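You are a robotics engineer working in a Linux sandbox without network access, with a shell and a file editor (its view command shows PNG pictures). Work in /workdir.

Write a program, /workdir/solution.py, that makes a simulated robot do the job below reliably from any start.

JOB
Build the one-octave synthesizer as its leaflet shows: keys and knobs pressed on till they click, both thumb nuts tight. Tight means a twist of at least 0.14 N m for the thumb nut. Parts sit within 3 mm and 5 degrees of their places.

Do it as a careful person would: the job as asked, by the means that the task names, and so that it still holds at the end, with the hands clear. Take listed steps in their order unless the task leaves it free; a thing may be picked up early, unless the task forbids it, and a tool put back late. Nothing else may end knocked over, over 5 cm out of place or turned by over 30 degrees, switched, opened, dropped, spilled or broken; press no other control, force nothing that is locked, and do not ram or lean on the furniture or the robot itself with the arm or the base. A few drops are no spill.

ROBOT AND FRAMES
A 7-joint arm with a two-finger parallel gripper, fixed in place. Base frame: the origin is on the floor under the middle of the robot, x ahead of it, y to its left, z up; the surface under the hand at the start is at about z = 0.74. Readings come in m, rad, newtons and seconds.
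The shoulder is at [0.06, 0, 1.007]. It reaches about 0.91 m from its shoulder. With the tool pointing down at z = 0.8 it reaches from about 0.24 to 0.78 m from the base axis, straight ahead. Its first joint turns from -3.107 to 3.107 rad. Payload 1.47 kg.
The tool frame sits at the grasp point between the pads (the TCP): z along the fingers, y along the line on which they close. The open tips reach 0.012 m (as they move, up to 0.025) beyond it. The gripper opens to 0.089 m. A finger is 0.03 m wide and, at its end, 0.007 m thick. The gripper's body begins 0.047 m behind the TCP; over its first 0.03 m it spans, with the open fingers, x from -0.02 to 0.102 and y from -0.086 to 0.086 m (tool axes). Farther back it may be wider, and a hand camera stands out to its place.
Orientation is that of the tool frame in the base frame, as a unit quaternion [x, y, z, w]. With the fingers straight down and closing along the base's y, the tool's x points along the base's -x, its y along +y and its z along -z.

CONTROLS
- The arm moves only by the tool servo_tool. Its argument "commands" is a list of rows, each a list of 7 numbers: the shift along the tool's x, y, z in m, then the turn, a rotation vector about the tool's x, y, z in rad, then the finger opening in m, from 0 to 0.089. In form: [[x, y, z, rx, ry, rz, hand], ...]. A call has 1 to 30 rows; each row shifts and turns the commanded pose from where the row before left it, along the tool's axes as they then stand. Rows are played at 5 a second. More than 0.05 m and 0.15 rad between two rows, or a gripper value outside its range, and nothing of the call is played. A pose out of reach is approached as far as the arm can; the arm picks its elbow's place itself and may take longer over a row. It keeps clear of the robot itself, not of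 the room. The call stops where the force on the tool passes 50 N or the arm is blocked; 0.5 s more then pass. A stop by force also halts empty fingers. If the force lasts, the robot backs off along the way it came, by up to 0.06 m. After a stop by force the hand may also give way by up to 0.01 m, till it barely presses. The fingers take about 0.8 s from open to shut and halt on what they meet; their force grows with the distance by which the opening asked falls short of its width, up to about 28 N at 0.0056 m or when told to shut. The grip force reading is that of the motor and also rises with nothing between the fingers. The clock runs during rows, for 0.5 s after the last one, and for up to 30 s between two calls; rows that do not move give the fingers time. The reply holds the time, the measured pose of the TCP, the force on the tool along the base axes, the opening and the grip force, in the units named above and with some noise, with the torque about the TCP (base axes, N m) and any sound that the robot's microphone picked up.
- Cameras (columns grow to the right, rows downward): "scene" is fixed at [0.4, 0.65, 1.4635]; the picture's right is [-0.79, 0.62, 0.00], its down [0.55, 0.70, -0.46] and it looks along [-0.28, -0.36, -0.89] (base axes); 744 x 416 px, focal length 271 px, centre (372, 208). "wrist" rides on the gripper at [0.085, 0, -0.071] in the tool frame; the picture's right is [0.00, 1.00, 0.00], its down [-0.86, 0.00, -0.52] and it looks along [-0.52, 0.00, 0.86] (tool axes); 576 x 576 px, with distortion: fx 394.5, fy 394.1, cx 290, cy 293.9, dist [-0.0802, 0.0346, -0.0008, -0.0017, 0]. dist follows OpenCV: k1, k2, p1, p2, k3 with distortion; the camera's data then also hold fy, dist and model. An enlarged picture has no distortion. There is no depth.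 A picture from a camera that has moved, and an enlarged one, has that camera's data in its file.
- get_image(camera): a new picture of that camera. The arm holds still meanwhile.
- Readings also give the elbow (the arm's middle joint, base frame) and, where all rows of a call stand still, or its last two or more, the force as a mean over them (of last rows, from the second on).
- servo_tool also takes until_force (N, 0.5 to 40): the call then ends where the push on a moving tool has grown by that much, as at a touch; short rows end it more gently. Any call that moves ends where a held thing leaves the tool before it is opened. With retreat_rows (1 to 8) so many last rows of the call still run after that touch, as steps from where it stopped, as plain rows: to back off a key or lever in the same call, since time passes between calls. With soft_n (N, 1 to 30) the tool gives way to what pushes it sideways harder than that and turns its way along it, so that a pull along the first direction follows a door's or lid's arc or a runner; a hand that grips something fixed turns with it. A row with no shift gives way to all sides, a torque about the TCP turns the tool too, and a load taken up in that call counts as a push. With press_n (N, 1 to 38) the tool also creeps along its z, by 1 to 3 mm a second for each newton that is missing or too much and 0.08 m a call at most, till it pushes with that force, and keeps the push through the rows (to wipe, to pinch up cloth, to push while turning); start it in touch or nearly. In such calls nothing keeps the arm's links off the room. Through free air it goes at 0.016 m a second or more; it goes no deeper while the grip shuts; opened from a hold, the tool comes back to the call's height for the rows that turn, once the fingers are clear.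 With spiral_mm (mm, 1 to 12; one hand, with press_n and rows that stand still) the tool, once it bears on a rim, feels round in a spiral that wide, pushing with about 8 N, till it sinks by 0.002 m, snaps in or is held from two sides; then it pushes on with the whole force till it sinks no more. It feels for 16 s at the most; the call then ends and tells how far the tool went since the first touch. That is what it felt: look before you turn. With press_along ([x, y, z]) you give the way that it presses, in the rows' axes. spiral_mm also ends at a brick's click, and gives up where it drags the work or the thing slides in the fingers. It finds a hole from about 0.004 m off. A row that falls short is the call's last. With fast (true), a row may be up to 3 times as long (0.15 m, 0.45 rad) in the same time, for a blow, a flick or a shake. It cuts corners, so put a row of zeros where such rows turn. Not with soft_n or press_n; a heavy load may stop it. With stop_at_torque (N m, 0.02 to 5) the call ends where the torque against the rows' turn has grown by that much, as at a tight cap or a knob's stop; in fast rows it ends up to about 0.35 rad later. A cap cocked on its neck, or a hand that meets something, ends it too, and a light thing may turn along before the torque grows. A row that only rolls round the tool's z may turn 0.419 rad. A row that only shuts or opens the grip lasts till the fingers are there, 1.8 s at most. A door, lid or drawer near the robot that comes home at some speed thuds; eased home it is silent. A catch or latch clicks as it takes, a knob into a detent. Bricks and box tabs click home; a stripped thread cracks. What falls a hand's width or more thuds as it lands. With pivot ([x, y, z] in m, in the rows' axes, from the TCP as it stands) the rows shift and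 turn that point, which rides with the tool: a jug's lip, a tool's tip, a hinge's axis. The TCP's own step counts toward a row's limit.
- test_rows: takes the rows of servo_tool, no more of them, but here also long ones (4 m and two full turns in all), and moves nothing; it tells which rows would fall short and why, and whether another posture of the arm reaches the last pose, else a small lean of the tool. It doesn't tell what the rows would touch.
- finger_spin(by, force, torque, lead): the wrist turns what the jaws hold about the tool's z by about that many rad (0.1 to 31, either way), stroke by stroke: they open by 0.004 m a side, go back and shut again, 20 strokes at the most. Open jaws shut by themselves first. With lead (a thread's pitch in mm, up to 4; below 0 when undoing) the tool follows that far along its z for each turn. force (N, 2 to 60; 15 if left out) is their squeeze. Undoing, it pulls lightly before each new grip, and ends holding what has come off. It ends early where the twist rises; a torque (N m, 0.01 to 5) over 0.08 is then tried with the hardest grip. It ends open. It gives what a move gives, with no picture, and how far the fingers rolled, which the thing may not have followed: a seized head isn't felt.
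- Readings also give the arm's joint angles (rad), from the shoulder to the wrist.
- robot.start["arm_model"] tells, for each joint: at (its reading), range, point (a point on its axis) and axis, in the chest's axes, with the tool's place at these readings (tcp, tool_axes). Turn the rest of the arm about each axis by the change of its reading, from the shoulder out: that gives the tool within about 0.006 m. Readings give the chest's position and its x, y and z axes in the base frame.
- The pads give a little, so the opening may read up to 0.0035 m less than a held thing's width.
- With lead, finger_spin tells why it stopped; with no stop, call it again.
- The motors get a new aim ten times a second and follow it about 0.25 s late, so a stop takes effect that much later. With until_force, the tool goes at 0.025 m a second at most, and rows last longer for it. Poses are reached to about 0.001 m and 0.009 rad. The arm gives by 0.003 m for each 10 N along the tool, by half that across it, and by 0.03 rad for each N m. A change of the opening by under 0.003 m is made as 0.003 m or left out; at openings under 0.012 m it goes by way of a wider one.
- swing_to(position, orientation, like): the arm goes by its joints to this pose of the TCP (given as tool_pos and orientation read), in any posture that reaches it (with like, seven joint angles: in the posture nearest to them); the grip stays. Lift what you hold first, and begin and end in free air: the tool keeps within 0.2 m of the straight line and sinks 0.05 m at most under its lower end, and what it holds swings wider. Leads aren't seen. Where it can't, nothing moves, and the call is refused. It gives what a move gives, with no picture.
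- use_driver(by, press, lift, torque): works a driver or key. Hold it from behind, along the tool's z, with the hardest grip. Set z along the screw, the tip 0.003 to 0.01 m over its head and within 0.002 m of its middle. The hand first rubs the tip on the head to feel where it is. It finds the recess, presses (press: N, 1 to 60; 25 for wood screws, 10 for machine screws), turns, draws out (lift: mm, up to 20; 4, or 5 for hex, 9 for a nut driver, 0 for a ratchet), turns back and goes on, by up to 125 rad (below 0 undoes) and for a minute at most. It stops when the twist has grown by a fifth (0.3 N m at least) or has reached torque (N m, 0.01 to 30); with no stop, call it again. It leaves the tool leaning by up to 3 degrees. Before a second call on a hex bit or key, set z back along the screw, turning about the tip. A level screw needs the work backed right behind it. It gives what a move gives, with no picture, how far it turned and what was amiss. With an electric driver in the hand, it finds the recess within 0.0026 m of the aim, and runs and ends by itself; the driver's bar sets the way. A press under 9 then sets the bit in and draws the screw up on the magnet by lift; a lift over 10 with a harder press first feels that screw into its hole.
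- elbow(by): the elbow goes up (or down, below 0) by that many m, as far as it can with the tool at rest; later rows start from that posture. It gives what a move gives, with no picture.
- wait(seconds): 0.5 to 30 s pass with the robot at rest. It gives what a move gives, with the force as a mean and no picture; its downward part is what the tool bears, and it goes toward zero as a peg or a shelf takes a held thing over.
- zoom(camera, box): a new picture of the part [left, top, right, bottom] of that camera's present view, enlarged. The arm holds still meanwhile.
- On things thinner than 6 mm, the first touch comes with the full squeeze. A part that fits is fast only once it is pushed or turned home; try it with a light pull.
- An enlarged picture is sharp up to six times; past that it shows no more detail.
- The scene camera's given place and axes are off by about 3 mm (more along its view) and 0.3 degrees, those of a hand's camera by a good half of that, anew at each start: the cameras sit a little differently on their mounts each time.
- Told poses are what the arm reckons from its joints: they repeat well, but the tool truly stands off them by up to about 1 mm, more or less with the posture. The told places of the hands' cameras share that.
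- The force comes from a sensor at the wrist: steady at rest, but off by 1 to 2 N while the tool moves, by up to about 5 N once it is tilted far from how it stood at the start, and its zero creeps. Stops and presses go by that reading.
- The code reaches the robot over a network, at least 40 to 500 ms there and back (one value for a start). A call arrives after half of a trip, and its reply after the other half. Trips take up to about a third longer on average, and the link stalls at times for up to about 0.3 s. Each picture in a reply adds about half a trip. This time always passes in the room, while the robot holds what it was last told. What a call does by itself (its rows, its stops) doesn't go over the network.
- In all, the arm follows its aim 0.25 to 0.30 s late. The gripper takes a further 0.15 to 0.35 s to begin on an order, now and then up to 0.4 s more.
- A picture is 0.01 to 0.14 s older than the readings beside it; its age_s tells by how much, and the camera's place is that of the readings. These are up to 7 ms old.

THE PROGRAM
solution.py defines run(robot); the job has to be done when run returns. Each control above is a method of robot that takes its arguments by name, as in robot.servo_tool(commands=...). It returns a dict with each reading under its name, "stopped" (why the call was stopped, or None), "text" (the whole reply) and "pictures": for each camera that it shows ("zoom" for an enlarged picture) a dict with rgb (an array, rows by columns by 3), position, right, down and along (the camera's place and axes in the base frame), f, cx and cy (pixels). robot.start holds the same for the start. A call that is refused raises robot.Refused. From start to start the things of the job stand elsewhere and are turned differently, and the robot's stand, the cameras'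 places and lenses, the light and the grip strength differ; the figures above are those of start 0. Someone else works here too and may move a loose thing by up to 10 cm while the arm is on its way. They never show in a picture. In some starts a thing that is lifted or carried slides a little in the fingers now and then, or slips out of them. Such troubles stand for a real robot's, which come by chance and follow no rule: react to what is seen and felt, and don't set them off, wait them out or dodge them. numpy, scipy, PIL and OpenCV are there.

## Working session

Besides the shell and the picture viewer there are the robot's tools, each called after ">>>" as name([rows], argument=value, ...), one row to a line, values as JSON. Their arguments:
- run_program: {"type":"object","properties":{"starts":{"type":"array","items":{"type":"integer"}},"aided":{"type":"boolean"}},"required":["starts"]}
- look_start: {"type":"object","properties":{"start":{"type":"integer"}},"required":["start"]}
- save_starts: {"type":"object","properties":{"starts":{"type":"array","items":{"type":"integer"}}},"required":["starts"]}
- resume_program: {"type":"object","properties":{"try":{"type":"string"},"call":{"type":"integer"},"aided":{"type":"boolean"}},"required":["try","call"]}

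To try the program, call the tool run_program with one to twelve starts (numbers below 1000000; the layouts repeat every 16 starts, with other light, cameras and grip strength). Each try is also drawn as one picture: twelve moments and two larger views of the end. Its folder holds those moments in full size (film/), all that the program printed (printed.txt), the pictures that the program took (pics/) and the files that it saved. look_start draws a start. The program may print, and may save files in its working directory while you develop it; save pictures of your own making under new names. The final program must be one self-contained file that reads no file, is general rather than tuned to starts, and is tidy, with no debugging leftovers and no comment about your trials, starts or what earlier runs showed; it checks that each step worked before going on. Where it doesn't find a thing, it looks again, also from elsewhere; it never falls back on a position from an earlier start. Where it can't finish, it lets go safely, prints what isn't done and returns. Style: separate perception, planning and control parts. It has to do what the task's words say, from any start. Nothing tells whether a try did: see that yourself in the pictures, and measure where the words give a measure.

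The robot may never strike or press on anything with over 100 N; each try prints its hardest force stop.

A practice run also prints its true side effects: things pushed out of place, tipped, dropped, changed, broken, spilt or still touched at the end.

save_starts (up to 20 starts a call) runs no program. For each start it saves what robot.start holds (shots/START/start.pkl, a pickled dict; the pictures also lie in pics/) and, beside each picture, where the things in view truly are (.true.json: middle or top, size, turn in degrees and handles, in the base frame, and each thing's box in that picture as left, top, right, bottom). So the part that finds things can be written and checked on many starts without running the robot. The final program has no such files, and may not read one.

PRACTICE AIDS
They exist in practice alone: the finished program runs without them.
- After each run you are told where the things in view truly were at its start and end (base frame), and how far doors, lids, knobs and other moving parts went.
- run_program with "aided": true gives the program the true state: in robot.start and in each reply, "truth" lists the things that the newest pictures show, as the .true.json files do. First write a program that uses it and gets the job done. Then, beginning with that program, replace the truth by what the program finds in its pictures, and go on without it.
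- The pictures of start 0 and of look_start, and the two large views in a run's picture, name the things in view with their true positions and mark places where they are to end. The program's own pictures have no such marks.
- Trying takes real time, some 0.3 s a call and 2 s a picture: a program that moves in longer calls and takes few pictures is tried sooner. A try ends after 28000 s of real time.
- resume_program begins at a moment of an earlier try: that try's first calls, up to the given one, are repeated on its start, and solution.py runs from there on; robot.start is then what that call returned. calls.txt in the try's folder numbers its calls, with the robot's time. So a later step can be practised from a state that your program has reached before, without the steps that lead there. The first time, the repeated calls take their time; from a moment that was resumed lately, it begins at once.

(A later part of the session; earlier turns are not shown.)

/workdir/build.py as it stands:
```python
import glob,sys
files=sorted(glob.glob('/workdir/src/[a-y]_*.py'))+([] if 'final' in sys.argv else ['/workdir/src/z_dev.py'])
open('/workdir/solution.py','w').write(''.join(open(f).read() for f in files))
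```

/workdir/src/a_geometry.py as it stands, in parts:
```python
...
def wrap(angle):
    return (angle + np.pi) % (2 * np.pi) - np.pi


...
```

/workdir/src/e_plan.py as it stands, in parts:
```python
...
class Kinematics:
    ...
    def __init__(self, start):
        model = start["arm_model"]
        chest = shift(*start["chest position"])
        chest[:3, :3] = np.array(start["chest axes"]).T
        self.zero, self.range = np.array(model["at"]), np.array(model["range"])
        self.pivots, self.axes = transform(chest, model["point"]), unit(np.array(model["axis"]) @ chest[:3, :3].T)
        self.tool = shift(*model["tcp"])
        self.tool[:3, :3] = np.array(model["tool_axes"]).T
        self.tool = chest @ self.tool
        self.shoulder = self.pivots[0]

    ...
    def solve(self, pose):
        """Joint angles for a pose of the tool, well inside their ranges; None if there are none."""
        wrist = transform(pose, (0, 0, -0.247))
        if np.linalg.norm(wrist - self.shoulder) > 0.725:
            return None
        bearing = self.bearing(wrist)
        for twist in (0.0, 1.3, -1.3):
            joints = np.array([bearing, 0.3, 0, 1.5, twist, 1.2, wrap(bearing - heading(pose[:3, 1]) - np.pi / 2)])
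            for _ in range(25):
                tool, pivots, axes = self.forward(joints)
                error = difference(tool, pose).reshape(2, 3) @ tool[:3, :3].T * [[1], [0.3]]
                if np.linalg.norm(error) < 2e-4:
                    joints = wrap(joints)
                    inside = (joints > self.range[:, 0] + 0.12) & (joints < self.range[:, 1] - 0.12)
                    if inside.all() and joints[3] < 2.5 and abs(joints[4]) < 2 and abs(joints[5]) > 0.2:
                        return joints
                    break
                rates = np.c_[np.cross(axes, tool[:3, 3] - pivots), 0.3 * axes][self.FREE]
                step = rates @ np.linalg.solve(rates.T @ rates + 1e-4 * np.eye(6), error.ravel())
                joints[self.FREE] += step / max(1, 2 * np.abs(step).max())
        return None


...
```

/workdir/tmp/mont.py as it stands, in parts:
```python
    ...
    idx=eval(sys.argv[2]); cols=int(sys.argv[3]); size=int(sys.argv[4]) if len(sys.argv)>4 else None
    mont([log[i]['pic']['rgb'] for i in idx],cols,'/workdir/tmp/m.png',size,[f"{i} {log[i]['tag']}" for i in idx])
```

```bash
cd /workdir && cat src/g_job.py src/z_dev.py tmp/dev.py tmp/t4.py; ls runs tmp
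```

```text
# ======================================================================================================
# The job
# ======================================================================================================

NUT_TORQUE = 0.2
THREAD_PITCH = 0.8
SAFE_HOVER = 78  # mm; a part's underside this high clears everything on the case


class Job:
    def __init__(self, robot):
        self.arm = Arm(robot)
        self.kinematics = Kinematics(robot.start)
        self.planner = Planner(self.kinematics, self.arm.camera)
        self.world = None
        self.done = 0

    # Getting about

    def obstacles(self):
        return self.world.obstacles() if self.world else []

    def travel(self, goal):
        """Goes up, across and down to a pose in free air."""
        arm = self.arm
        first, stops = self.planner.route(arm.joints, arm.aim, goal, arm.width, arm.held, self.obstacles())
        if stops is None:
            self.planner.failed.append(goal)
            raise Setback("no free way there")
        if gap(arm.aim, first)[0] > 0.002:
            arm.move(first)
        for pose, joints in stops:
            way = [self.kinematics.forward(between)[0] for between in np.linspace(arm.joints, joints, 12)[1:-1]]
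            if not arm.swing(pose, joints):
                arm.move(*way, pose)
        if gap(arm.aim, goal)[0] > 0.002:
            arm.move(goal)
        if np.greater(gap(arm.pose, goal), (0.005, 0.05)).any():
            self.planner.failed.append(goal)
            raise Setback("the arm didn't get there")

    # Looking

    def find_case(self):
        """Looks over the table from high up, for its edges, the case and the leaflet."""
        self.arm.rise(0.1)
        views = []
        for radius, lean in ((0.46, 0.12), (0.36, 0.0)):
            for bearing in np.arange(105, -75, -35) * DEG:
                tool = hand_down(bearing, np.arcsin(-self.arm.camera[0, 2]) + lean)
                self.travel(shift(*self.kinematics.polar(radius, bearing, 0.56) - (tool @ self.arm.camera)[:3, 3]) @ tool)
                views.append(self.arm.look())
            table = Table(views)
            found = [result for view in views for result in find_things(view, table, [], rests("case"))]
            best = max(found, key=lambda result: result.support, default=None)
            if best and best.support > 0.6:
                self.world = World(table, best.thing)
                return
        raise Setback("the case isn't to be seen")

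    def calibrate_camera(self):
        case, views = self.world.case, []
        for yaw, pitch, distance in ((0, 0.5, 0.36), (90, 0.1, 0.22), (90, 0.6, 0.24), (0, 0, 0.2), (-90, 0.1, 0.22),
                                     (-140, 0.45, 0.26)):
            yaw = heading(case.pose[:3, 1]) + yaw * DEG
            tool = self.planner.viewpoint(case.centre, distance, yaw, pitch, self.obstacles())
            if tool is not None:
                self.travel(tool)
                views.append(self.arm.look())
        result = calibrate(views, case)
        if result is None:
            raise Setback("the case isn't where it was")
        self.arm.mount, self.world.case = result

    def look_down(self, points, distance, swivel=0.0):
        """Pictures from above the points."""
        self.arm.grip(0.089)
        views = []
        for point in points:
            tool = self.planner.overhead(np.r_[point[:2], TABLE_Z], distance, self.obstacles(), swivel)
            if tool is not None:
                self.travel(tool)
                views.append(self.arm.look())
        return views

    def take_stock(self, views):
        """Updates the case's place and the loose parts from pictures from above."""
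        world = self.world
        if any(is_gone(view, world.case) for view in views):
            model = world.case.at(np.eye(4))
            found = [result for view in views for result in find_things(view, world.table, world.fixtures[1:], [model])]
            world.case = max(found, key=lambda result: result.support, default=Fit(world.case, 0)).thing
        world.update(views, sorted({step.kind for step in STEPS[self.done:]}))

    def survey(self, distance=0.42, swivel=0.0):
        """Looks at all of the table that the arm can reach."""
        points = []
        for radius, direction in ((0.36, 1), (0.68, -1)):
            ring = [self.kinematics.polar(radius, bearing) for bearing in np.arange(-2.2, 2.2, 0.02)]
            ring = [point for point in ring if self.world.table.margin(point) > 0.04][::direction]
            count = int(np.ceil(len(ring) * 0.02 * radius / 0.22)) + 1
            points += [ring[i] for i in np.linspace(0, len(ring) - 1, count).astype(int) if ring]
        self.take_stock(self.look_down(points, distance, swivel))

    # Handling

    def inspect(self, thing, grasp):
        """Finds a part exactly, from just short of the grasp."""
        self.travel(shift(z=0.022) @ grasp.pose(thing) @ shift(z=-0.028))
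        view = self.arm.look()
        result = fit_on_table(view, thing, 0.007, 7 * DEG, self.world.obstacles(without=thing))
        if result.support < 0.45 or is_gone(view, result.thing) or not colour_fits(view, result.thing):
            self.world.loose.remove(thing)
            raise Setback(f"the {thing.kind} isn't where it was seen", thing.centre)
        thing.pose = result.thing.pose
        return view

    def points_right_way(self, key, view):
        """The end key is a plain bar; only its label tells which end goes to the back."""
        back, front = label_darkness(view, key, 50), label_darkness(view, key, -50)
        return back is None or back > max(2.5, 1.5 * (front or 0))

    def pick(self, thing, grasp):
        """Takes a part off the table; False if the close look calls for another grasp."""
        arm = self.arm
        arm.grip(max(grasp.opening, 0.04))
        view = self.inspect(thing, grasp)
        if thing.kind == "END key" and grasp.up is None and not self.points_right_way(thing, view):
            thing.pose = thing.pose @ turn(z=np.pi)
            return False
        tool = grasp.pose(thing)
        arm.opening = grasp.opening
        arm.settle(shift(z=0.024) @ tool)
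        if not arm.move(tool, step=0.005, guard=4) and gap(arm.pose, tool)[0] > 0.0025:
            arm.rise(0.04)
            raise Setback(f"the fingers met something beside the {thing.kind}", thing.centre)
        arm.grip(0.0)
        self.world.loose.remove(thing)
        if abs(arm.width - grasp.width) > 0.004:
            arm.grip(grasp.opening)
            arm.rise(0.04)
            raise Setback(f"the fingers didn't close on the {thing.kind}", thing.centre)
        held = inverse(grasp.tool) if grasp.roll else inverse(arm.pose) @ thing.pose
        arm.held = thing.at(shift(y=-held[1, 3] + inverse(grasp.tool)[1, 3]) @ held)
        arm.rise(0.035)
        self.see_held(arm.look())
        return True

    def see_held(self, view):
        """Measures how the part sits in the fingers; tells how well the picture confirms it."""
        held, tool = self.arm.held, view.hand.pose
        pads = tool @ shift(z=tip_length(self.arm.width) - 0.004)
        thing = held.at(tool @ held.pose)
        result = fit(view, thing, pads, [0.002, 0.0015, 0.0007, 0.01, 0.02, 0.02])
        slid = fit(view, thing, pads, [0.008, 0.0015, 0.008, 0.01, 0.25, 0.02])
        if slid.support > result.support + 0.1:
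            result = slid
        if result.support > 0.35:
            self.arm.held = held.at(inverse(tool) @ result.thing.pose)
        return result.support

    def put_down(self, up):
        """Lays the held part on a free spot of the table, with its axis `up` upward."""
        arm = self.arm
        goal, tool = self.planner.set_down(self.world, arm.held, up, arm.aim)
        if goal is None:
            raise Setback("no free spot on the table")
        self.travel(shift(z=0.03) @ tool)
        if not arm.move(tool, step=0.005, guard=3) and gap(arm.pose, tool)[0] > 0.008:
            arm.rise(0.03)
            self.planner.failed.append(tool)
            raise Setback("something is in the way on the table", goal.centre)
        arm.release(0.012)
        arm.move(shift(z=0.01) @ arm.aim @ shift(z=-0.02), step=0.01)
        self.world.loose.append(goal)

    def see_case(self, view, reach):
        """Measures where the case stands, past the hand and what it holds."""
        case = self.world.case
        held = carried(view.hand.pose, 0.0, self.arm.held)[1:]
        result = fit(view, case, case.pose, [reach, reach, 0.0015, 0, 0, 6 * reach], held)
        if result.support < 0.4:
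            raise Setback("the case isn't where it was", case.centre)
        self.world.case = result.thing

    def over_place(self, step, height):
        """The pose of the tool that holds the part over its place, with its underside at this height (mm)."""
        held, place = self.arm.held, step.pose(self.world.case, height)
        if step.kind not in ROUND:
            return place @ inverse(held.pose)
        for yaw in (90, 60, 120, 30, 150, 0, 180):
            tool = place @ hand_down(yaw * DEG) @ shift(*-held.pose[:3, 3])
            if clearance([hand(tool, self.arm.width)], self.world.fixtures[1:]) > 0.02:
                break
        return tool

    def lower_into_place(self, step):
        """Lines the held part up over its pins and lowers it on to them."""
        arm, fitting = self.arm, FITTINGS[step.kind]
        self.travel(self.over_place(step, SAFE_HOVER))
        view = arm.look()
        self.see_held(view)
        self.see_case(view, 0.007)
        for dx, dy in ((0, 0), (0, 0), (0, 1), (0, -1), (0.8, 0), (-0.8, 0)):
            arm.settle(self.over_place(step, fitting.hover))
            view = arm.look()
            self.see_held(view)
            self.see_case(view, 0.002)
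            aside = shift(*self.world.case.pose[:3, :3] @ (dx * MM, dy * MM, 0))
            arm.settle(aside @ self.over_place(step, fitting.hover))
            arm.move(aside @ self.over_place(step, fitting.release), step=0.002, guard=3)
            self.see_held(arm.look())
            part = inverse(self.world.case.pose) @ arm.pose @ arm.held.pose
            underside = transform(part, arm.held.shape.corners[arm.held.shape.corners[:, 2] < MM])[:, 2]
            if underside.max() < fitting.engaged * MM:
                return
            arm.rise((fitting.hover + 2) * MM - underside.min())
        raise Setback(f"the {step.name} doesn't go on")

    def press_home(self, step, clicks):
        """Presses on a part with the shut fingers until it clicks."""
        arm, fitting = self.arm, FITTINGS[step.kind]
        top = transform(step.pose(self.world.case), (0, fitting.press_y * MM, SHAPES[step.kind].high[2]))
        touch = shift(*top) @ hand_down(heading(arm.aim[:3, 0])) @ shift(z=-tip_length(0.0))
        inward = -turn(z=self.kinematics.bearing(top))[:3, 0]
        arm.move(shift(z=0.012) @ touch)
        arm.grip(0.0)
        if not arm.move(shift(z=0.004) @ touch, step=0.002, guard=4):
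            arm.rise(0.02)
            raise Setback(f"the {step.name} stands too high", top)
        for force in fitting.forces:
            if arm.clicks == clicks:
                # The arm yields outward under a push, so it aims a little inward to keep the case from sliding.
                arm.move(shift(*0.03 * (0.12 * inward - UP)) @ touch, step=0.0015, guard=force)
                arm.move(shift(z=0.005) @ touch)
        arm.rise(0.03)
        if arm.clicks == clicks:
            raise Setback(f"the {step.name} doesn't click", top)

    def tighten(self, step):
        for _ in range(6):
            if self.arm.spin(NUT_TORQUE, THREAD_PITCH):
                self.arm.rise(0.04)
                return
        self.arm.rise(0.04)
        raise Setback(f"the {step.name} doesn't get tight")

    def fit_part(self, step):
        clicks = self.arm.clicks
        self.lower_into_place(step)
        if step.kind == "thumb nut":
            self.tighten(step)
        else:
            self.arm.release(0.006)
            self.arm.rise(0.02)
            if FITTINGS[step.kind].forces:
                self.press_home(step, clicks)

    def recover(self, setback, attempt):
        """Frees the hand and looks again where the trouble was."""
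        arm = self.arm
        if arm.held:
            self.put_down(UP)
        if setback.place is not None:
            self.take_stock(self.look_down([setback.place], 0.36, 0.5 * (attempt % 3 - 1)))

    def carry_out(self, step):
        """Gets a part ready, fits it, and starts over after a setback; tells whether it got done."""
        setback = None
        for attempt in range(14):
            try:
                if setback:
                    self.recover(setback, attempt)
                    setback = None
                thing, grasp = self.planner.next_pick(self.world, step.kind)
                if thing is None:
                    self.survey(0.36 + 0.05 * (attempt % 3), 0.4 * (attempt % 3 - 1))
                elif self.pick(thing, grasp):
                    if grasp.up is None:
                        self.fit_part(step)
                        return True
                    self.put_down(grasp.up)
            except Setback as trouble:
                print(f"{step.name}: {trouble}")
                setback = trouble
        return False

    def build(self):
        self.find_case()
        self.calibrate_camera()
        self.survey()
        while self.done < len(STEPS) and self.carry_out(STEPS[self.done]):
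            self.done += 1
            self.world.case = replace(self.world.case, shape=assembly(self.done))
        self.look_down([self.world.case.centre], 0.3)


def run(robot):
    job = Job(robot)
    try:
        job.build()
    except Setback as trouble:
        print(f"Gave up: {trouble}")
    left = [step.name for step in STEPS[job.done:]]
    print("Not done: " + ", ".join(left) if left else "The synthesizer is built.")


# ---------------------------------------------------------------- development only
import sys as _sys, pickle as _pickle, time as _time, traceback as _tb
_LOG = []
def _fmt(x):
    if isinstance(x, Thing): return f"<{x.kind} {np.round(x.centre*1000,1)} up{np.round(x.pose[2,:3],2)} y{heading(x.pose[:3,1])/DEG:.1f}>"
    if isinstance(x, Grasp): return f"<w{x.width*1000:.1f} o{x.opening*1000:.0f} c{x.cost:.2f} r{x.roll/DEG:.0f}>"
    if isinstance(x, Step): return x.name
    return ''
class _Rec:
    def __init__(s, robot):
        s._r = robot; s.start = robot.start; s.Refused = robot.Refused; s.n = 0
        _LOG.append(('start', {}, s._strip(robot.start)))
    def _strip(s, r):
        r = dict(r); r.pop('text', None)
        if 'pictures' in r: r['pictures'] = {k: {a: b for a, b in p.items() if a != 'rgb'} for k, p in r['pictures'].items()}
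        return r
    def __getattr__(s, name):
        def call(**k):
            try: r = getattr(s._r, name)(**k)
            except s._r.Refused as e:
                _LOG.append((name, k, str(e))); print('      REFUSED', name, str(e)[:200]); raise
            _LOG.append((name, k, s._strip(r))); s.n += 1
            if r.get('stopped') or r.get('heard'):
                print(f"      #{s.n} {name} t{r.get('t')} z{r['tool_pos'][2]*1000-740.2:.1f} F{r['ft_force']} w{r['width']}", (r.get('stopped') or '')[:90], r.get('heard') or '')
            return r
        return call
def _trace(cls, name):
    f = getattr(cls, name)
    def g(self, *a, **k):
        print(f"  {name} #{_REC.n}", *[_fmt(x) for x in a]); return f(self, *a, **k)
    setattr(cls, name, g)
for _n in ('find_case','calibrate_camera','survey','pick','put_down','lower_into_place','press_home','tighten','recover','take_stock'):
    _trace(Job, _n)
_fit = fit; FITS = []
def fit(view, thing, frame, reach, others=()):
    r = _fit(view, thing, frame, reach, others)
    who = _sys._getframe(1).f_code.co_name
    if who == 'fit_on_table': who = _sys._getframe(2).f_code.co_name
    if who != 'find_things':
        d = difference(frame, r.thing.pose @ inverse(thing.pose) @ frame)
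        print(f"    fit #{_REC.n} {who} {thing.kind} s{r.support:.2f} mm{np.round(d[:3]*1000,1)} deg{np.round(d[3:]/DEG,1)}")
        if _KEEP: FITS.append((_REC.n, who, view, thing, r, others))
    return r
_ld = label_darkness
def label_darkness(*a):
    r = _ld(*a); print('    label', a[2], r); return r
_KEEP = False
_run = run
def run(robot):
    global _REC
    _REC = _Rec(robot); real = _sys.stdout; t0 = _time.process_time()
    np.set_printoptions(suppress=True, linewidth=200)
    if not _KEEP: _sys.stdout = open('out.txt', 'w', buffering=1)
    try: _run(_REC)
    except Exception:
        if _KEEP: raise
        print(_tb.format_exc())
    finally:
        if not _KEEP:
            print('cpu', _time.process_time() - t0); _sys.stdout = real
            _pickle.dump(_LOG, open('log.pkl', 'wb'))
            L = [l.strip()[:110] for l in open('out.txt') if not l.startswith(' ')]
            print(' | '.join(L[-8:]))
import sys,pickle,glob,json,time,os
sys.path.insert(0,'/workdir/tmp'); from mont import mont
SRC=''.join(open(f).read() for f in sorted(glob.glob('/workdir/src/[a-y]_*.py')))
open('/workdir/tmp/whole.py','w').write(SRC)
from whole import *
import whole
np.set_printoptions(precision=3,suppress=True,linewidth=200)
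CAMT=np.eye(4); CAMT[:3,3]=0.085,0,-0.071; CAMT[:3,:3]=np.array([[0,1,0],[-0.8551,0,-0.5184],[-0.5184,0,0.8551]]).T
def draw(v,things,scale=1,im=None,col=(255,0,255),others=None):
    if im is None: im=cv2.resize(v.rgb,None,fx=scale,fy=scale,interpolation=cv2.INTER_CUBIC)
    for t in things:
        e=Edges(v,t,[o for o in things if o is not t] if others is None else others,4)
        if len(e.pixels)==0: continue
        off,w=e.nearest(1.2)
        for u,k in zip((e.pixels+0.5)*scale-0.5,w):
            cv2.circle(im,(int(round(u[0])),int(round(u[1]))),0 if scale<1.5 else 1,col if k>0.2 else (255,128,0),-1)
    return im
from dev import *
st=pickle.load(open('shots/0/start.pkl','rb')); K=Kinematics(st)
for r in (0.2,0.3,0.5,0.7,0.72,0.74):
    t=time.time(); print(r,K.solve(shift(*K.polar(r,0.5,0.03))@hand_down(0.5)),K.solve(shift(*K.polar(r,0.5,0.03))@hand_down(3.0)),K.solve(shift(*K.polar(r,0.5,0.03))@hand_down(2.0,1.0)),round(time.time()-t,3))
t=time.time(); assembly(20); print(time.time()-t, len(assembly(20).points), len(hand_shape(40).points))
runs:
002_start0
003_start0
004_start0
005_start0
006_start0
007_start0
008_start4
009_start0
010_start0
011_start0
012_start16
012_start17
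012_start18
012_start19
012_start20
012_start21
012_start22
012_start23

tmp:
case.pkl
case2.pkl
colours.py
common.py
dev.py
fit.py
fit2.out
fit2.py
fit3.py
fit4.py
fit5.py
fit6.py
fitcase.py
geo.py
hand.py
l1.png
l2.png
l3.png
m.png
m2.png
mont.py
sc0.png
sc1.png
sc2.png
sc3.png
t1.py
t2.py
t3.py
t4.py
tri.py
whole.py
```

```bash
cd /workdir && python3 - <<'E'
import pickle,numpy as np
st=pickle.load(open('shots/0/start.pkl','rb'))
print(st['arm_model'])
s=open('src/e_plan.py').read()
s=s.replace("""                    joints = wrap(joints)
""","""                    joints = wrap(joints - self.range.mean(1)) + self.range.mean(1)
""").replace("joints[3] < 2.5 and","joints[3] > 0.55 and")
open('src/e_plan.py','w').write(s)
E
cd /workdir && PYTHONPATH=tmp python3 tmp/t4.py && python3 build.py
```

```text
{'at': [1.36991, -0.00908, 0.00646, 1.74411, -0.00087, 1.40691, -1.76453], 'range': [[-3.05433, 3.05433], [-2.02458, 2.05949], [-3.05433, 3.05433], [-0.05236, 3.15905], [-3.05433, 3.05433], [-1.65806, 3.10669], [-3.05433, 3.05433]], 'point': [[0.06, 0.0, 0.0], [0.06, 0.0, 0.0], [0.0595, -0.0026, 0.293], [0.0696, 0.0489, 0.2935], [0.1374, 0.3928, 0.3139], [0.1374, 0.3928, 0.3139], [0.1521, 0.4674, 0.2169]], 'axis': [[0.0, 0.0, 1.0], [-0.9799, 0.1996, 0.0], [-0.0018, -0.0089, 1.0], [-0.9811, 0.1933, -0.0001], [0.1907, 0.9679, -0.1635], [-0.9812, 0.1931, -0.001], [0.0009, -0.0004, -1.0]], 'slides': [False, False, False, False, False, False, False], 'tcp': [0.1523, 0.4673, 0.0671], 'tool_axes': [[-1.0, 0.0006, -0.0009], [0.0006, 1.0, -0.0004], [0.0009, -0.0004, -1.0]]}Traceback (most recent call last):
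  File "/workdir/tmp/t4.py", line 1, in <module>
    from dev import *
  File "/workdir/tmp/dev.py", line 2, in <module>
    sys.path.insert(0,'/workdir/tmp'); from mont import mont
                                       ^^^^^^^^^^^^^^^^^^^^^
  File "/workdir/tmp/mont.py", line 1, in <module>
    import sys,pickle,numpy as np,cv2
ModuleNotFoundError: No module named 'cv2'
```

```bash
cd /workdir && echo $PYTHONPATH; python3 tmp/t4.py && python3 build.py
```

```text
0.2 None None None 0.024
0.3 [ 0.5   -0.105  0.     2.854 -0.     0.392 -0.   ] [ 0.5   -0.105  0.     2.855 -0.     0.392 -2.5  ] [-0.057  0.312  0.     2.532  0.948  1.158 -2.855] 0.007
0.5 [ 0.5    0.412  0.     2.124 -0.     0.606 -0.   ] [ 0.5    0.412  0.     2.125 -0.     0.605 -2.5  ] [ 0.136  0.681  0.     1.883  1.016  1.245 -2.557] 0.009
0.7 [ 0.5    1.076  0.     0.956  0.     1.11  -0.   ] [ 0.5    1.075  0.     0.957  0.     1.109 -2.5  ] None 0.023
0.72 [ 0.5    1.245  0.     0.645  0.     1.251 -0.   ] [ 0.5    1.244  0.     0.647  0.     1.25  -2.5  ] None 0.008
0.74 None None None 0.0
0.1995244026184082 4254 1256
```

>>> run_program(starts=[0])

```text
start 0: the program ran to its end; ended at 645 s after 370 calls; force stops 0; side effects: none; picture: runs/013_start0/film.png
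truly, at the start (base frame, m): knob panel middle [0.607, 0.066, 0.746], turned -45.0 degrees; black piano key middle [0.47, 0.176, 0.746], turned 155.0 degrees; black piano key middle [0.521, 0.247, 0.746], turned -167.0 degrees; black piano key middle [0.554, 0.316, 0.746], turned -115.0 degrees; black piano key middle [0.768, 0.143, 0.746], turned 33.0 degrees; black piano key middle [0.348, 0.176, 0.746], turned -66.0 degrees; white cf piano key middle [0.062, 0.656, 0.749], turned -86.0 degrees; white dga piano key middle [0.071, 0.537, 0.749], turned 149.0 degrees; white eb piano key middle [0.188, 0.439, 0.749], turned -56.0 degrees; white cf piano key middle [-0.038, 0.544, 0.749], turned -50.0 degrees; white dga piano key middle [0.169, 0.725, 0.749], turned 49.0 degrees; white dga piano key middle [0.333, 0.592, 0.749], turned -160.0 degrees; white eb piano key middle [0.249, 0.668, 0.749], turned -51.0 degrees; white end piano key middle [0.111, 0.474, 0.749], turned -65.0 degrees; thumb nut middle [0.205, 0.294, 0.747], turned -45.0 degrees; thumb nut middle [0.182, 0.538, 0.747], turned -133.0 degrees
truly, at the end (base frame, m): knob panel middle [0.607, 0.066, 0.746], turned -45.0 degrees; black piano key middle [0.455, 0.196, 0.746], turned 125.0 degrees; black piano key middle [0.358, 0.372, 0.77], turned -45.0 degrees; black piano key middle [0.325, 0.405, 0.77], turned -44.0 degrees; black piano key middle [0.768, 0.143, 0.746], turned 33.0 degrees; black piano key middle [0.308, 0.422, 0.77], turned -45.0 degrees; white cf piano key middle [0.062, 0.656, 0.749], turned -86.0 degrees; white dga piano key middle [0.071, 0.537, 0.749], turned 149.0 degrees; white eb piano key middle [0.188, 0.439, 0.749], turned -56.0 degrees; white cf piano key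 middle [-0.038, 0.544, 0.749], turned -50.0 degrees; white dga piano key middle [0.169, 0.725, 0.749], turned 49.0 degrees; white dga piano key middle [0.333, 0.592, 0.749], turned -160.0 degrees; white eb piano key middle [0.249, 0.668, 0.749], turned -51.0 degrees; white end piano key middle [0.111, 0.474, 0.749], turned -65.0 degrees; thumb nut middle [0.205, 0.294, 0.747], turned -45.0 degrees; thumb nut middle [0.182, 0.538, 0.747], turned -133.0 degrees
black key 4: the black key isn't where it was seen | black key 4: the black key isn't where it was seen | black key 4: the black key isn't where it was seen | black key 4: the black key isn't where it was seen | black key 4: the black key isn't where it was seen | black key 4: the black key isn't where it was seen | Not done: black key 4, black key 5, white key 1 (C), white key 2 (D), white key 3 (E), white key 4 (F), white  | cpu 112.38527588299999
```

```bash
cd /workdir && cut -c1-170 runs/013_start0/out.txt | head -150
```

```text
  find_case #0
  calibrate_camera #13
    fit #25 calibrate case s0.88 mm[-1.9  0.3 -1.9] deg[ 0.  -0.  -0.1]
    fit #25 calibrate case s0.74 mm[-4.3 -4.4 -2.2] deg[ 0.3  0.  -0.1]
    fit #25 calibrate case s0.79 mm[-5.6 -3.4 -2.2] deg[-0.1 -0.1 -0.1]
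    fit #25 calibrate case s0.82 mm[-3.7 -1.3 -3.2] deg[ 0.  -0.1 -0.1]
    fit #25 calibrate case s0.80 mm[ 0.5 -2.  -2.3] deg[-0.  -0.3 -0.1]
    fit #25 calibrate case s0.81 mm[ 0.9 -5.3 -2.2] deg[-0.   0.  -0.2]
  survey #25
  take_stock #48 
  pick #48 <black key [347.8 176.2 746.2] up[1. 0. 0.] y-160.5> <w71.5 o88 c1.00 r0>
    fit #51 inspect black key s0.95 mm[-0.1  1.4  0. ] deg[0.  0.  0.3]
    fit #56 see_held black key s0.88 mm[-0.2  0.7 -0.3] deg[ 0.   0.5 -0.1]
    fit #56 see_held black key s0.88 mm[ 0.9  0.5 -1.6] deg[0.1 0.9 0.1]
  put_down #56 
  pick #62 <black key [303.6 207.8 754.2] up[0. 0. 1.] y-110.0> <w12.0 o28 c0.00 r0>
    fit #67 inspect black key s0.84 mm[0.4 1.  0. ] deg[ 0.  0. -1.]
    fit #72 see_held black key s0.92 mm[ 0.   0.8 -0.1] deg[ 0.  -0.3 -0.6]
    fit #72 see_held black key s0.86 mm[-0.1  0.4  1.8] deg[ 0.1 -4.9  0.1]
  lower_into_place #72 black key 1
    fit #75 see_held black key s0.98 mm[-0.1 -0.3  0.2] deg[-0.   0.8  0.5]
    fit #75 see_held black key s0.98 mm[-0.2 -0.3  1.1] deg[-0.  -1.   0.5]
    fit #75 see_case case s0.74 mm[ 0.1 -0.2 -0. ] deg[ 0.  0. -0.]
    fit #77 see_held black key s0.98 mm[-0.   0.   0.1] deg[ 0.   0.1 -0.1]
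    fit #77 see_held black key s0.97 mm[-0.2  0.   1. ] deg[ 0.1 -1.9 -0.1]
    fit #77 see_case case s0.66 mm[ 0.2  0.1 -0.2] deg[ 0.  0. -0.]
      #79 servo_tool t160.4 z66.7 F[-0.3, -0.3, -0.1] w0.0121 stopped in row 7: the force on the tool changed by as much as was asked; the commanded pos 
    fit #81 see_held black key s0.64 mm[-1.9 -0.   0.2] deg[-0.   0.1 -0.1]
    fit #81 see_held black key s0.87 mm[-2.   0.   1.1] deg[ 0.  -5.5 -0.1]
    fit #84 see_held black key s0.75 mm[-0.   0.  -0.2] deg[-0.1 -0.3  0. ]
    fit #84 see_held black key s0.85 mm[ 1.8 -0.  -0. ] deg[0.  3.8 0.2]
    fit #84 see_case case s0.62 mm[-0.2 -0.2 -0. ] deg[0.  0.  0.1]
      #86 servo_tool t170.0 z67.5 F[-0.5, -0.2, 0.5] w0.0121 stopped in row 7: the force on the tool changed by as much as was asked; the commanded pos 
    fit #88 see_held black key s0.88 mm[-1.2 -0.   0. ] deg[-0.  -0.5  0.1]
    fit #88 see_held black key s0.85 mm[-1.7 -0.   1. ] deg[-0.  -1.6  0.1]
    fit #91 see_held black key s0.79 mm[1.1 0.  0. ] deg[ 0. -0. -0.]
    fit #91 see_held black key s0.87 mm[ 2.4  0.  -1.5] deg[ 0.   1.3 -0.2]
    fit #91 see_case case s0.65 mm[ 0.1  0.  -0. ] deg[ 0.   0.  -0.1]
      #93 servo_tool t178.9 z74.3 F[-0.1, 0.0, 0.5] w0.0121 stopped in row 4: the force on the tool changed by as much as was asked; the commanded pos 
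    fit #95 see_held black key s0.87 mm[ 0.  -0.   0.1] deg[0.  0.2 0. ]
    fit #95 see_held black key s0.89 mm[ 0.  -0.   0.1] deg[0.  0.3 0. ]
    fit #98 see_held black key s0.95 mm[ 0.  -0.  -0.2] deg[ 0.  -0.2  0. ]
    fit #98 see_held black key s0.95 mm[ 0.1  0.  -0.4] deg[ 0.  -0.1  0. ]
    fit #98 see_case case s0.63 mm[-0.1  0.3 -0.1] deg[ 0.  0. -0.]
    fit #101 see_held black key s0.66 mm[ 0. -0.  0.] deg[-0.   0.1 -0. ]
    fit #101 see_held black key s0.75 mm[-1.6  0.1 -1.2] deg[-0.  -6.3 -0.3]
  press_home #103 black key 1 
      #107 servo_tool t199.7 z68.3 F[-0.8, -0.5, 1.5] w0.0 stopped in row 8: the force on the tool changed by as much as was asked; the commanded pos snap
  pick #109 <black key [554.1 317.2 746.2] up[1. 0. 0.] y149.4> <w28.0 o44 c2.00 r0>
    fit #113 inspect black key s0.08 mm[-2.5 -5.5  0. ] deg[-0.  -0.  -2.7]
black key 2: the black key isn't where it was seen
  recover #113  
  take_stock #116 
  pick #116 <black key [588.9 257.6 746.2] up[1. 0. 0.] y149.9> <w71.5 o81 c1.00 r0>
    fit #119 inspect black key s0.94 mm[0.8 2.3 0. ] deg[ 0.  -0.   1.3]
    fit #124 see_held black key s0.92 mm[ 0.5  0.4 -0.6] deg[0.1 0.3 0.3]
    fit #124 see_held black key s0.94 mm[ 1.6  0.7 -1.8] deg[-0.   0.6  0.2]
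  put_down #124 
      REFUSED swing_to it found no way there; nothing moved
  pick #131 <black key [601.3 302.6 754.2] up[0. 0. 1.] y10.0> <w12.0 o28 c0.00 r0>
    fit #136 inspect black key s0.34 mm[0.5 5.7 0. ] deg[ 0.   0.  -4.2]
black key 2: the black key isn't where it was seen
  recover #136  
  take_stock #139 
  pick #139 <black key [603.9 289.5 746.2] up[-1.  0.  0.] y4.2> <w71.5 o88 c1.00 r0>
    fit #142 inspect black key s0.88 mm[0.1 1.3 0. ] deg[-0. -0.  1.]
    fit #147 see_held black key s0.97 mm[ 0.4  0.6 -0.4] deg[-0.1  0.6  0. ]
    fit #147 see_held black key s0.97 mm[ 1.   0.5 -1. ] deg[-0.1  0.9  0. ]
  put_down #147 
      REFUSED swing_to it found no way there; nothing moved
  pick #153 <black key [601.3 302.6 754.2] up[0. 0. 1.] y170.0> <w12.0 o28 c0.00 r0>
    fit #158 inspect black key s0.90 mm[-0.2 -0.9  0. ] deg[0.  0.  0.8]
    fit #163 see_held black key s0.90 mm[-0.3  0.5  0.2] deg[-0.1 -0.4  0.3]
    fit #163 see_held black key s0.97 mm[-0.9  0.5  1. ] deg[-0.1 -1.1  0.3]
  lower_into_place #163 black key 2
    fit #166 see_held black key s1.00 mm[-0.2  0.1 -0.1] deg[-0.   0.6 -0.1]
    fit #166 see_held black key s1.00 mm[ 0.1  0.1 -0.5] deg[-0.   1.  -0.1]
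    fit #166 see_case case s0.80 mm[ 0.1 -0.4  0. ] deg[0. 0. 0.]
    fit #168 see_held black key s0.76 mm[ 0.1  0.  -0.1] deg[-0.   0.3 -0.1]
    fit #168 see_held black key s0.80 mm[0.  0.  0.7] deg[ 0.  -1.5 -0.1]
    fit #168 see_case case s0.75 mm[ 0.   0.4 -0. ] deg[ 0.  0. -0.]
      #170 servo_tool t321.9 z68.0 F[-0.4, -0.4, -0.2] w0.0121 stopped in row 6: the force on the tool changed by as much as was asked; the commanded pos 
    fit #172 see_held black key s0.81 mm[ 0.1 -0.  -0.1] deg[-0.   0.1 -0.1]
    fit #172 see_held black key s0.85 mm[-0.8  0.1 -0.9] deg[-0.  -4.3 -0.3]
    fit #177 see_held black key s0.75 mm[ 0.2  0.  -0.1] deg[-0.   0.2  0. ]
    fit #177 see_held black key s0.80 mm[ 3.4  0.1 -3.4] deg[ 0.   2.1 -0.3]
    fit #177 see_case case s0.73 mm[-0.2 -0.1 -0. ] deg[ 0.  0. -0.]
      #179 servo_tool t334.4 z67.0 F[-0.3, 0.3, 0.0] w0.0121 stopped in row 7: the force on the tool changed by as much as was asked; the commanded pos 
    fit #181 see_held black key s0.81 mm[ 0. -0. -0.] deg[-0.   0.1  0. ]
    fit #181 see_held black key s0.81 mm[ 0.1 -0.  -0.1] deg[-0.   0.1  0. ]
    fit #184 see_held black key s0.78 mm[ 0.1 -0.  -0.1] deg[-0.   0.1 -0. ]
    fit #184 see_held black key s0.77 mm[ 3.3  0.  -2.5] deg[ 0.  -0.  -0.3]
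    fit #184 see_case case s0.72 mm[ 0.3 -0.1 -0.1] deg[ 0.  0. -0.]
      #186 servo_tool t344.0 z67.0 F[-0.1, 0.1, -0.3] w0.0121 stopped in row 7: the force on the tool changed by as much as was asked; the commanded pos 
    fit #188 see_held black key s0.75 mm[-0.  0.  0.] deg[-0.   0.  -0.1]
    fit #188 see_held black key s0.75 mm[-0.  0.  0.] deg[-0.   0.  -0.1]
    fit #192 see_held black key s0.75 mm[ 0.  0. -0.] deg[-0. -0.  0.]
    fit #192 see_held black key s0.64 mm[ 3.4  0.1 -1.6] deg[ 0.  -2.2 -0.3]
    fit #192 see_case case s0.70 mm[-0.3 -0.1  0.3] deg[0. 0. 0.]
      #195 servo_tool t356.9 z64.0 F[0.2, -0.1, 0.2] w0.0121 stopped in row 9: the force on the tool changed by as much as was asked; the commanded pos 
    fit #197 see_held black key s0.78 mm[-0.1 -0.1  0.1] deg[-0.  -0.   0.1]
    fit #197 see_held black key s0.73 mm[-2.   0.   0.4] deg[-0.  -5.5  0.1]
  press_home #199 black key 2 
      #203 servo_tool t369.5 z68.1 F[-0.5, -0.2, 0.9] w0.0 stopped in row 9: the force on the tool changed by as much as was asked; the commanded pos snap
  pick #205 <black key [521.  247.5 746.2] up[1. 0. 0.] y98.2> <w71.5 o88 c2.00 r0>
    fit #209 inspect black key s0.95 mm[-0.5  0.   0. ] deg[-0.  -0.  -0.9]
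    fit #214 see_held black key s0.99 mm[-1.1  0.5  0.4] deg[ 0.   1.  -0.1]
    fit #214 see_held black key s1.00 mm[-1.4  0.4  0.7] deg[-0.   1.  -0.2]
  put_down #214 
  pick #220 <black key [520.8 262.  746.2] up[1. 0. 0.] y150.0> <w71.5 o88 c1.00 r0>
    fit #225 inspect black key s0.92 mm[1.2 3.3 0. ] deg[ 0.   0.  -0.2]
    fit #230 see_held black key s0.93 mm[ 0.1  0.7 -0.7] deg[0.2 0.5 0.1]
    fit #230 see_held black key s0.94 mm[ 0.9  0.8 -1.6] deg[0.  0.8 0. ]
  put_down #230 
      REFUSED swing_to it found no way there; nothing moved
  pick #237 <black key [557.2 258.  754.2] up[0. 0. 1.] y30.0> <w12.0 o28 c0.00 r0>
    fit #244 inspect black key s0.95 mm[ 2.3 -1.2  0. ] deg[ 0.   0.  -2.3]
    fit #249 see_held black key s1.00 mm[-1.2  0.4 -0. ] deg[-0.2  0.4  0.3]
    fit #249 see_held black key s1.00 mm[-1.4  0.4  1. ] deg[-0.2 -1.5  0.3]
  lower_into_place #249 black key 3
    fit #252 see_held black key s1.00 mm[-0. -0. -0.] deg[-0.1  0.1 -0. ]
    fit #252 see_held black key s1.00 mm[-0.   0.  -0.1] deg[-0.1  0.1 -0. ]
    fit #252 see_case case s0.79 mm[ 0.1  0.1 -0.2] deg[ 0.  0. -0.]
    fit #254 see_held black key s0.89 mm[-0.1 -0.   0. ] deg[-0.1  0.  -0.1]
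    fit #254 see_held black key s0.89 mm[-0.1 -0.   0.1] deg[-0.1 -0.  -0.1]
    fit #254 see_case case s0.72 mm[-0.2 -0.1 -0.1] deg[0.  0.  0.1]
      #256 servo_tool t458.3 z66.9 F[-0.5, 0.3, -0.6] w0.0117 stopped in row 7: the force on the tool changed by as much as was asked; the commanded pos 
    fit #258 see_held black key s0.71 mm[-0.1  0.   0.1] deg[-0.  -0.  -0.2]
    fit #258 see_held black key s0.84 mm[-1.7 -0.1  0.6] deg[-0.1 -4.4 -0.1]
    fit #261 see_held black key s0.79 mm[ 1.4  0.  -0.1] deg[ 0.   0.3 -0.1]
    fit #261 see_held black key s0.91 mm[ 1.9  0.  -0. ] deg[-0.   2.7 -0.1]
    fit #261 see_case case s0.78 mm[-0.   0.1  0.2] deg[ 0.  0. -0.]
      #263 servo_tool t468.4 z63.1 F[-0.9, -0.1, -0.3] w0.0117 stopped in row 9: the force on the tool changed by as much as was asked; the commanded pos 
    fit #265 see_held black key s0.71 mm[-0.1  0.   0.1] deg[-0.  0. -0.]
    fit #265 see_held black key s0.80 mm[-1.3 -0.1 -2.4] deg[-0.1 -6.8  0.2]
  press_home #267 black key 3 
      #271 servo_tool t481.0 z68.1 F[-0.4, -0.1, 0.3] w0.0 stopped in row 7: the force on the tool changed by as much as was asked; the commanded pos snap
  pick #273 <black key [471.7 175.2 746.2] up[1. 0. 0.] y60.8> <w28.0 o44 c2.00 r0>
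    fit #276 inspect black key s0.94 mm[-1.3  0.2  0. ] deg[-0.  -0.  -0.4]
    fit #281 see_held black key s0.96 mm[-0.8  0.6 -0. ] deg[-0.   0.2 -0.3]
    fit #281 see_held black key s0.91 mm[-1.7  0.5  1.5] deg[-0.1 -1.6 -0.2]
  put_down #281 
  pick #287 <black key [454.5 195.1 746.2] up[1. 0. 0.] y30.0> <w71.5 o88 c1.00 r0>
    fit #292 inspect black key s0.92 mm[1.7 0.4 0. ] deg[0.  0.  0.1]
black key 4: the black key isn't where it was seen
  recover #292  
  take_stock #295 
  pick #295 <black key [454.7 194.9 746.2] up[1. 0. 0.] y30.2> <w71.5 o88 c1.00 r0>
    fit #298 inspect black key s0.95 mm[1.5 0.6 0. ] deg[-0.  -0.  -0.1]
black key 4: the black key isn't where it was seen
```

View /workdir/runs/013_start0/film.png

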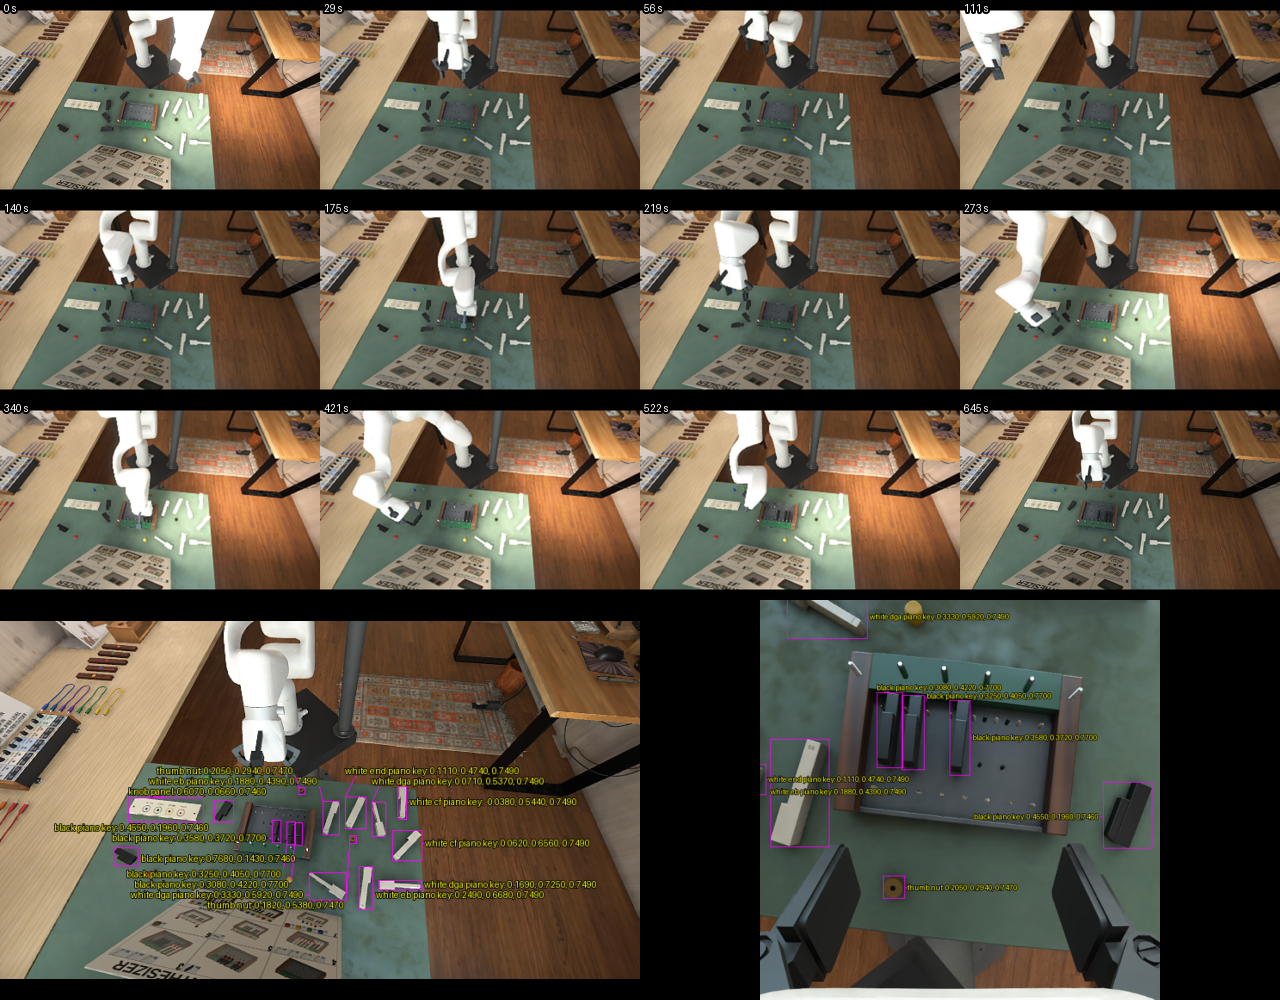

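```bash
cd /workdir && ls runs/013_start0 runs/013_start0/pics | head -30 && cat tmp/mont.py && cat > tmp/replay.py <<'E'
"""replay(run, upto): feeds the logged replies to the run's own solution (or current with cur=True) and collects FITS"""
import sys,pickle,types,io,contextlib,os,numpy as np,cv2,glob
class End(BaseException): pass
def load(run):
    return pickle.load(open(f'/workdir/runs/{run}/log.pkl','rb'))
def pic(run,n,cam='wrist'):
    return cv2.imread(f'/workdir/runs/{run}/pics/{n:03d}_{cam}.png')[...,::-1].copy()
class Fake:
    class Refused(Exception): pass
    def __init__(s,run,upto):
        s.run=run; s.log=load(run); s.i=0; s.n=0; s.upto=upto
        s.start=s.fill(s.log[0][2])
    def fill(s,r):
        r=dict(r)
        if r.get('pictures'): r['pictures']={c:dict(p,rgb=pic(s.run,s.n,c)) if os.path.exists(f'/workdir/runs/{s.run}/pics/{s.n:03d}_{c}.png') else p for c,p in r['pictures'].items()}
        return r
    def __getattr__(s,name):
        def call(**k):
            s.i+=1
            if s.i>=len(s.log) or s.n>=s.upto: raise End()
            nm,kw,r=s.log[s.i]
            if nm!=name: print('DIVERGED',s.n,nm,name); raise End()
            if isinstance(r,str): raise s.Refused(r)
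            s.n+=1
            return s.fill(r)
        return call
def replay(run,upto=10**9,cur=False,quiet=True):
    src=open('/workdir/solution.py' if cur or not os.path.exists(f'/workdir/runs/{run}/solution.py') else f'/workdir/runs/{run}/solution.py').read()
    m=types.ModuleType('sol'); sys.modules['sol']=m; exec(compile(src,'sol.py','exec'),m.__dict__); m._KEEP=True
    with contextlib.redirect_stdout(io.StringIO() if quiet else sys.stdout):
        try: m.run(Fake(run,upto))
        except End: pass
    return m
E
cat > tmp/p.py <<'E'
"""p.py run cols size n n n ... : montage of pictures"""
import sys,cv2,numpy as np
run,cols,size=sys.argv[1],int(sys.argv[2]),int(sys.argv[3])
ims=[]
for n in sys.argv[4:]:
    im=cv2.imread(f'/workdir/runs/{run}/pics/{int(n):03d}_wrist.png'); im=cv2.resize(im,(size,size),interpolation=cv2.INTER_AREA if size<576 else cv2.INTER_CUBIC)
    cv2.putText(im,n,(4,16),0,0.5,(0,255,255),1); ims.append(im)
while len(ims)%cols: ims.append(ims[0]*0)
cv2.imwrite('/workdir/tmp/m.png',np.vstack([np.hstack(ims[i:i+cols]) for i in range(0,len(ims),cols)]))
E
head -5 runs/013_start0/calls.txt | cut -c1-200; sed -n 120,140p runs/013_start0/calls.txt | cut -c1-150
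```

```text
runs/013_start0:
calls.txt
film
film.png
log.pkl
out.txt
pics
printed.txt
solution.py

runs/013_start0/pics:
000_scene.json
000_scene.png
000_wrist.json
000_wrist.png
003_wrist.json
003_wrist.png
006_wrist.json
006_wrist.png
008_wrist.json
008_wrist.png
010_wrist.json
010_wrist.png
013_wrist.json
013_wrist.png
016_wrist.json
016_wrist.png
019_wrist.json
019_wrist.png
021_wrist.json
import sys,pickle,numpy as np,cv2
def mont(ims,cols,out,size=None,labels=None):
    ims=[i.copy() for i in ims]
    if size: ims=[cv2.resize(i,(size,int(size*i.shape[0]/i.shape[1])),interpolation=cv2.INTER_AREA) for i in ims]
    h=max(i.shape[0] for i in ims); w=max(i.shape[1] for i in ims)
    ims=[np.pad(i,((0,h-i.shape[0]),(0,w-i.shape[1]),(0,0))) for i in ims]
    if labels:
        for i,l in zip(ims,labels): cv2.putText(i,str(l),(4,16),0,0.5,(255,0,255),1,cv2.LINE_AA)
    while len(ims)%cols: ims.append(np.zeros_like(ims[0]))
    m=np.vstack([np.hstack(ims[i:i+cols]) for i in range(0,len(ims),cols)])
    cv2.imwrite(out,m[:,:,::-1])
if __name__=='__main__':
    log=pickle.load(open(sys.argv[1],'rb'))
    idx=eval(sys.argv[2]); cols=int(sys.argv[3]); size=int(sys.argv[4]) if len(sys.argv)>4 else None
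    mont([log[i]['pic']['rgb'] for i in idx],cols,'/workdir/tmp/m.png',size,[f"{i} {log[i]['tag']}" for i in idx])
1 1.6 s servo_tool
2 4.6 s swing_to
3 5.0 s get_image
4 7.0 s swing_to
5 7.4 s get_image
120 224.0 s servo_tool
121 226.0 s servo_tool
122 228.0 s servo_tool
123 229.3 s servo_tool
124 229.7 s get_image
125 231.8 s servo_tool
126 239.1 s servo_tool
127 240.8 s servo_tool
128 242.2 s servo_tool
129 244.7 s servo_tool
130 246.2 s servo_tool
131 247.8 s servo_tool
132 249.5 s servo_tool
133 251.3 s servo_tool
134 255.1 s swing_to
135 256.6 s servo_tool
136 256.9 s get_image
137 259.0 s servo_tool
138 261.0 s swing_to
139 261.3 s get_image
140 270.0 s servo_tool
```

```bash
cd /workdir && ls runs/013_start0/pics/*wrist.png | xargs -n1 basename | cut -c1-3 | tr '\n' ' '; python3 tmp/p.py 013_start0 3 420 292 77 81 124 136 170 2>&1 | tail -1;  python3 tmp/p.py 013_start0 3 420 292 77 81 124 136 172
```

```text
000 003 006 008 010 013 016 019 021 024 026 029 031 035 038 040 043 045 048 050 052 055 057 059 063 069 083 089 092 095 099 103 107 111 115 118 122 136 139 143 148 163 167 170 176 189 195 198 200 205 210 214 218 222 226 232 244 250 262 267 283 289 292 294 298 301 306 317 323 334 337 341 344 347 350 353 356 360 363 366 369 372 376 379 382 385 388 391 395 398 401 404 407 410 413 [ WARN:0@0.023] global loadsave.cpp:275 findDecoder imread_('/workdir/runs/013_start0/pics/077_wrist.png'): can't open/read file: check file path/integrity
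Traceback (most recent call last):
  File "/workdir/tmp/p.py", line 6, in <module>
    im=cv2.imread(f'/workdir/runs/{run}/pics/{int(n):03d}_wrist.png'); im=cv2.resize(im,(size,size),interpolation=cv2.INTER_AREA if size<576 else cv2.INTER_CUBIC)
                                                                          ~~~~~~~~~~^^^^^^^^^^^^^^^^^^^^^^^^^^^^^^^^^^^^^^^^^^^^^^^^^^^^^^^^^^^^^^^^^^^^^^^^^^^^^^
cv2.error: OpenCV(4.12.0) /io/opencv/modules/imgproc/src/resize.cpp:4208: error: (-215:Assertion failed) !ssize.empty() in function 'resize'
```

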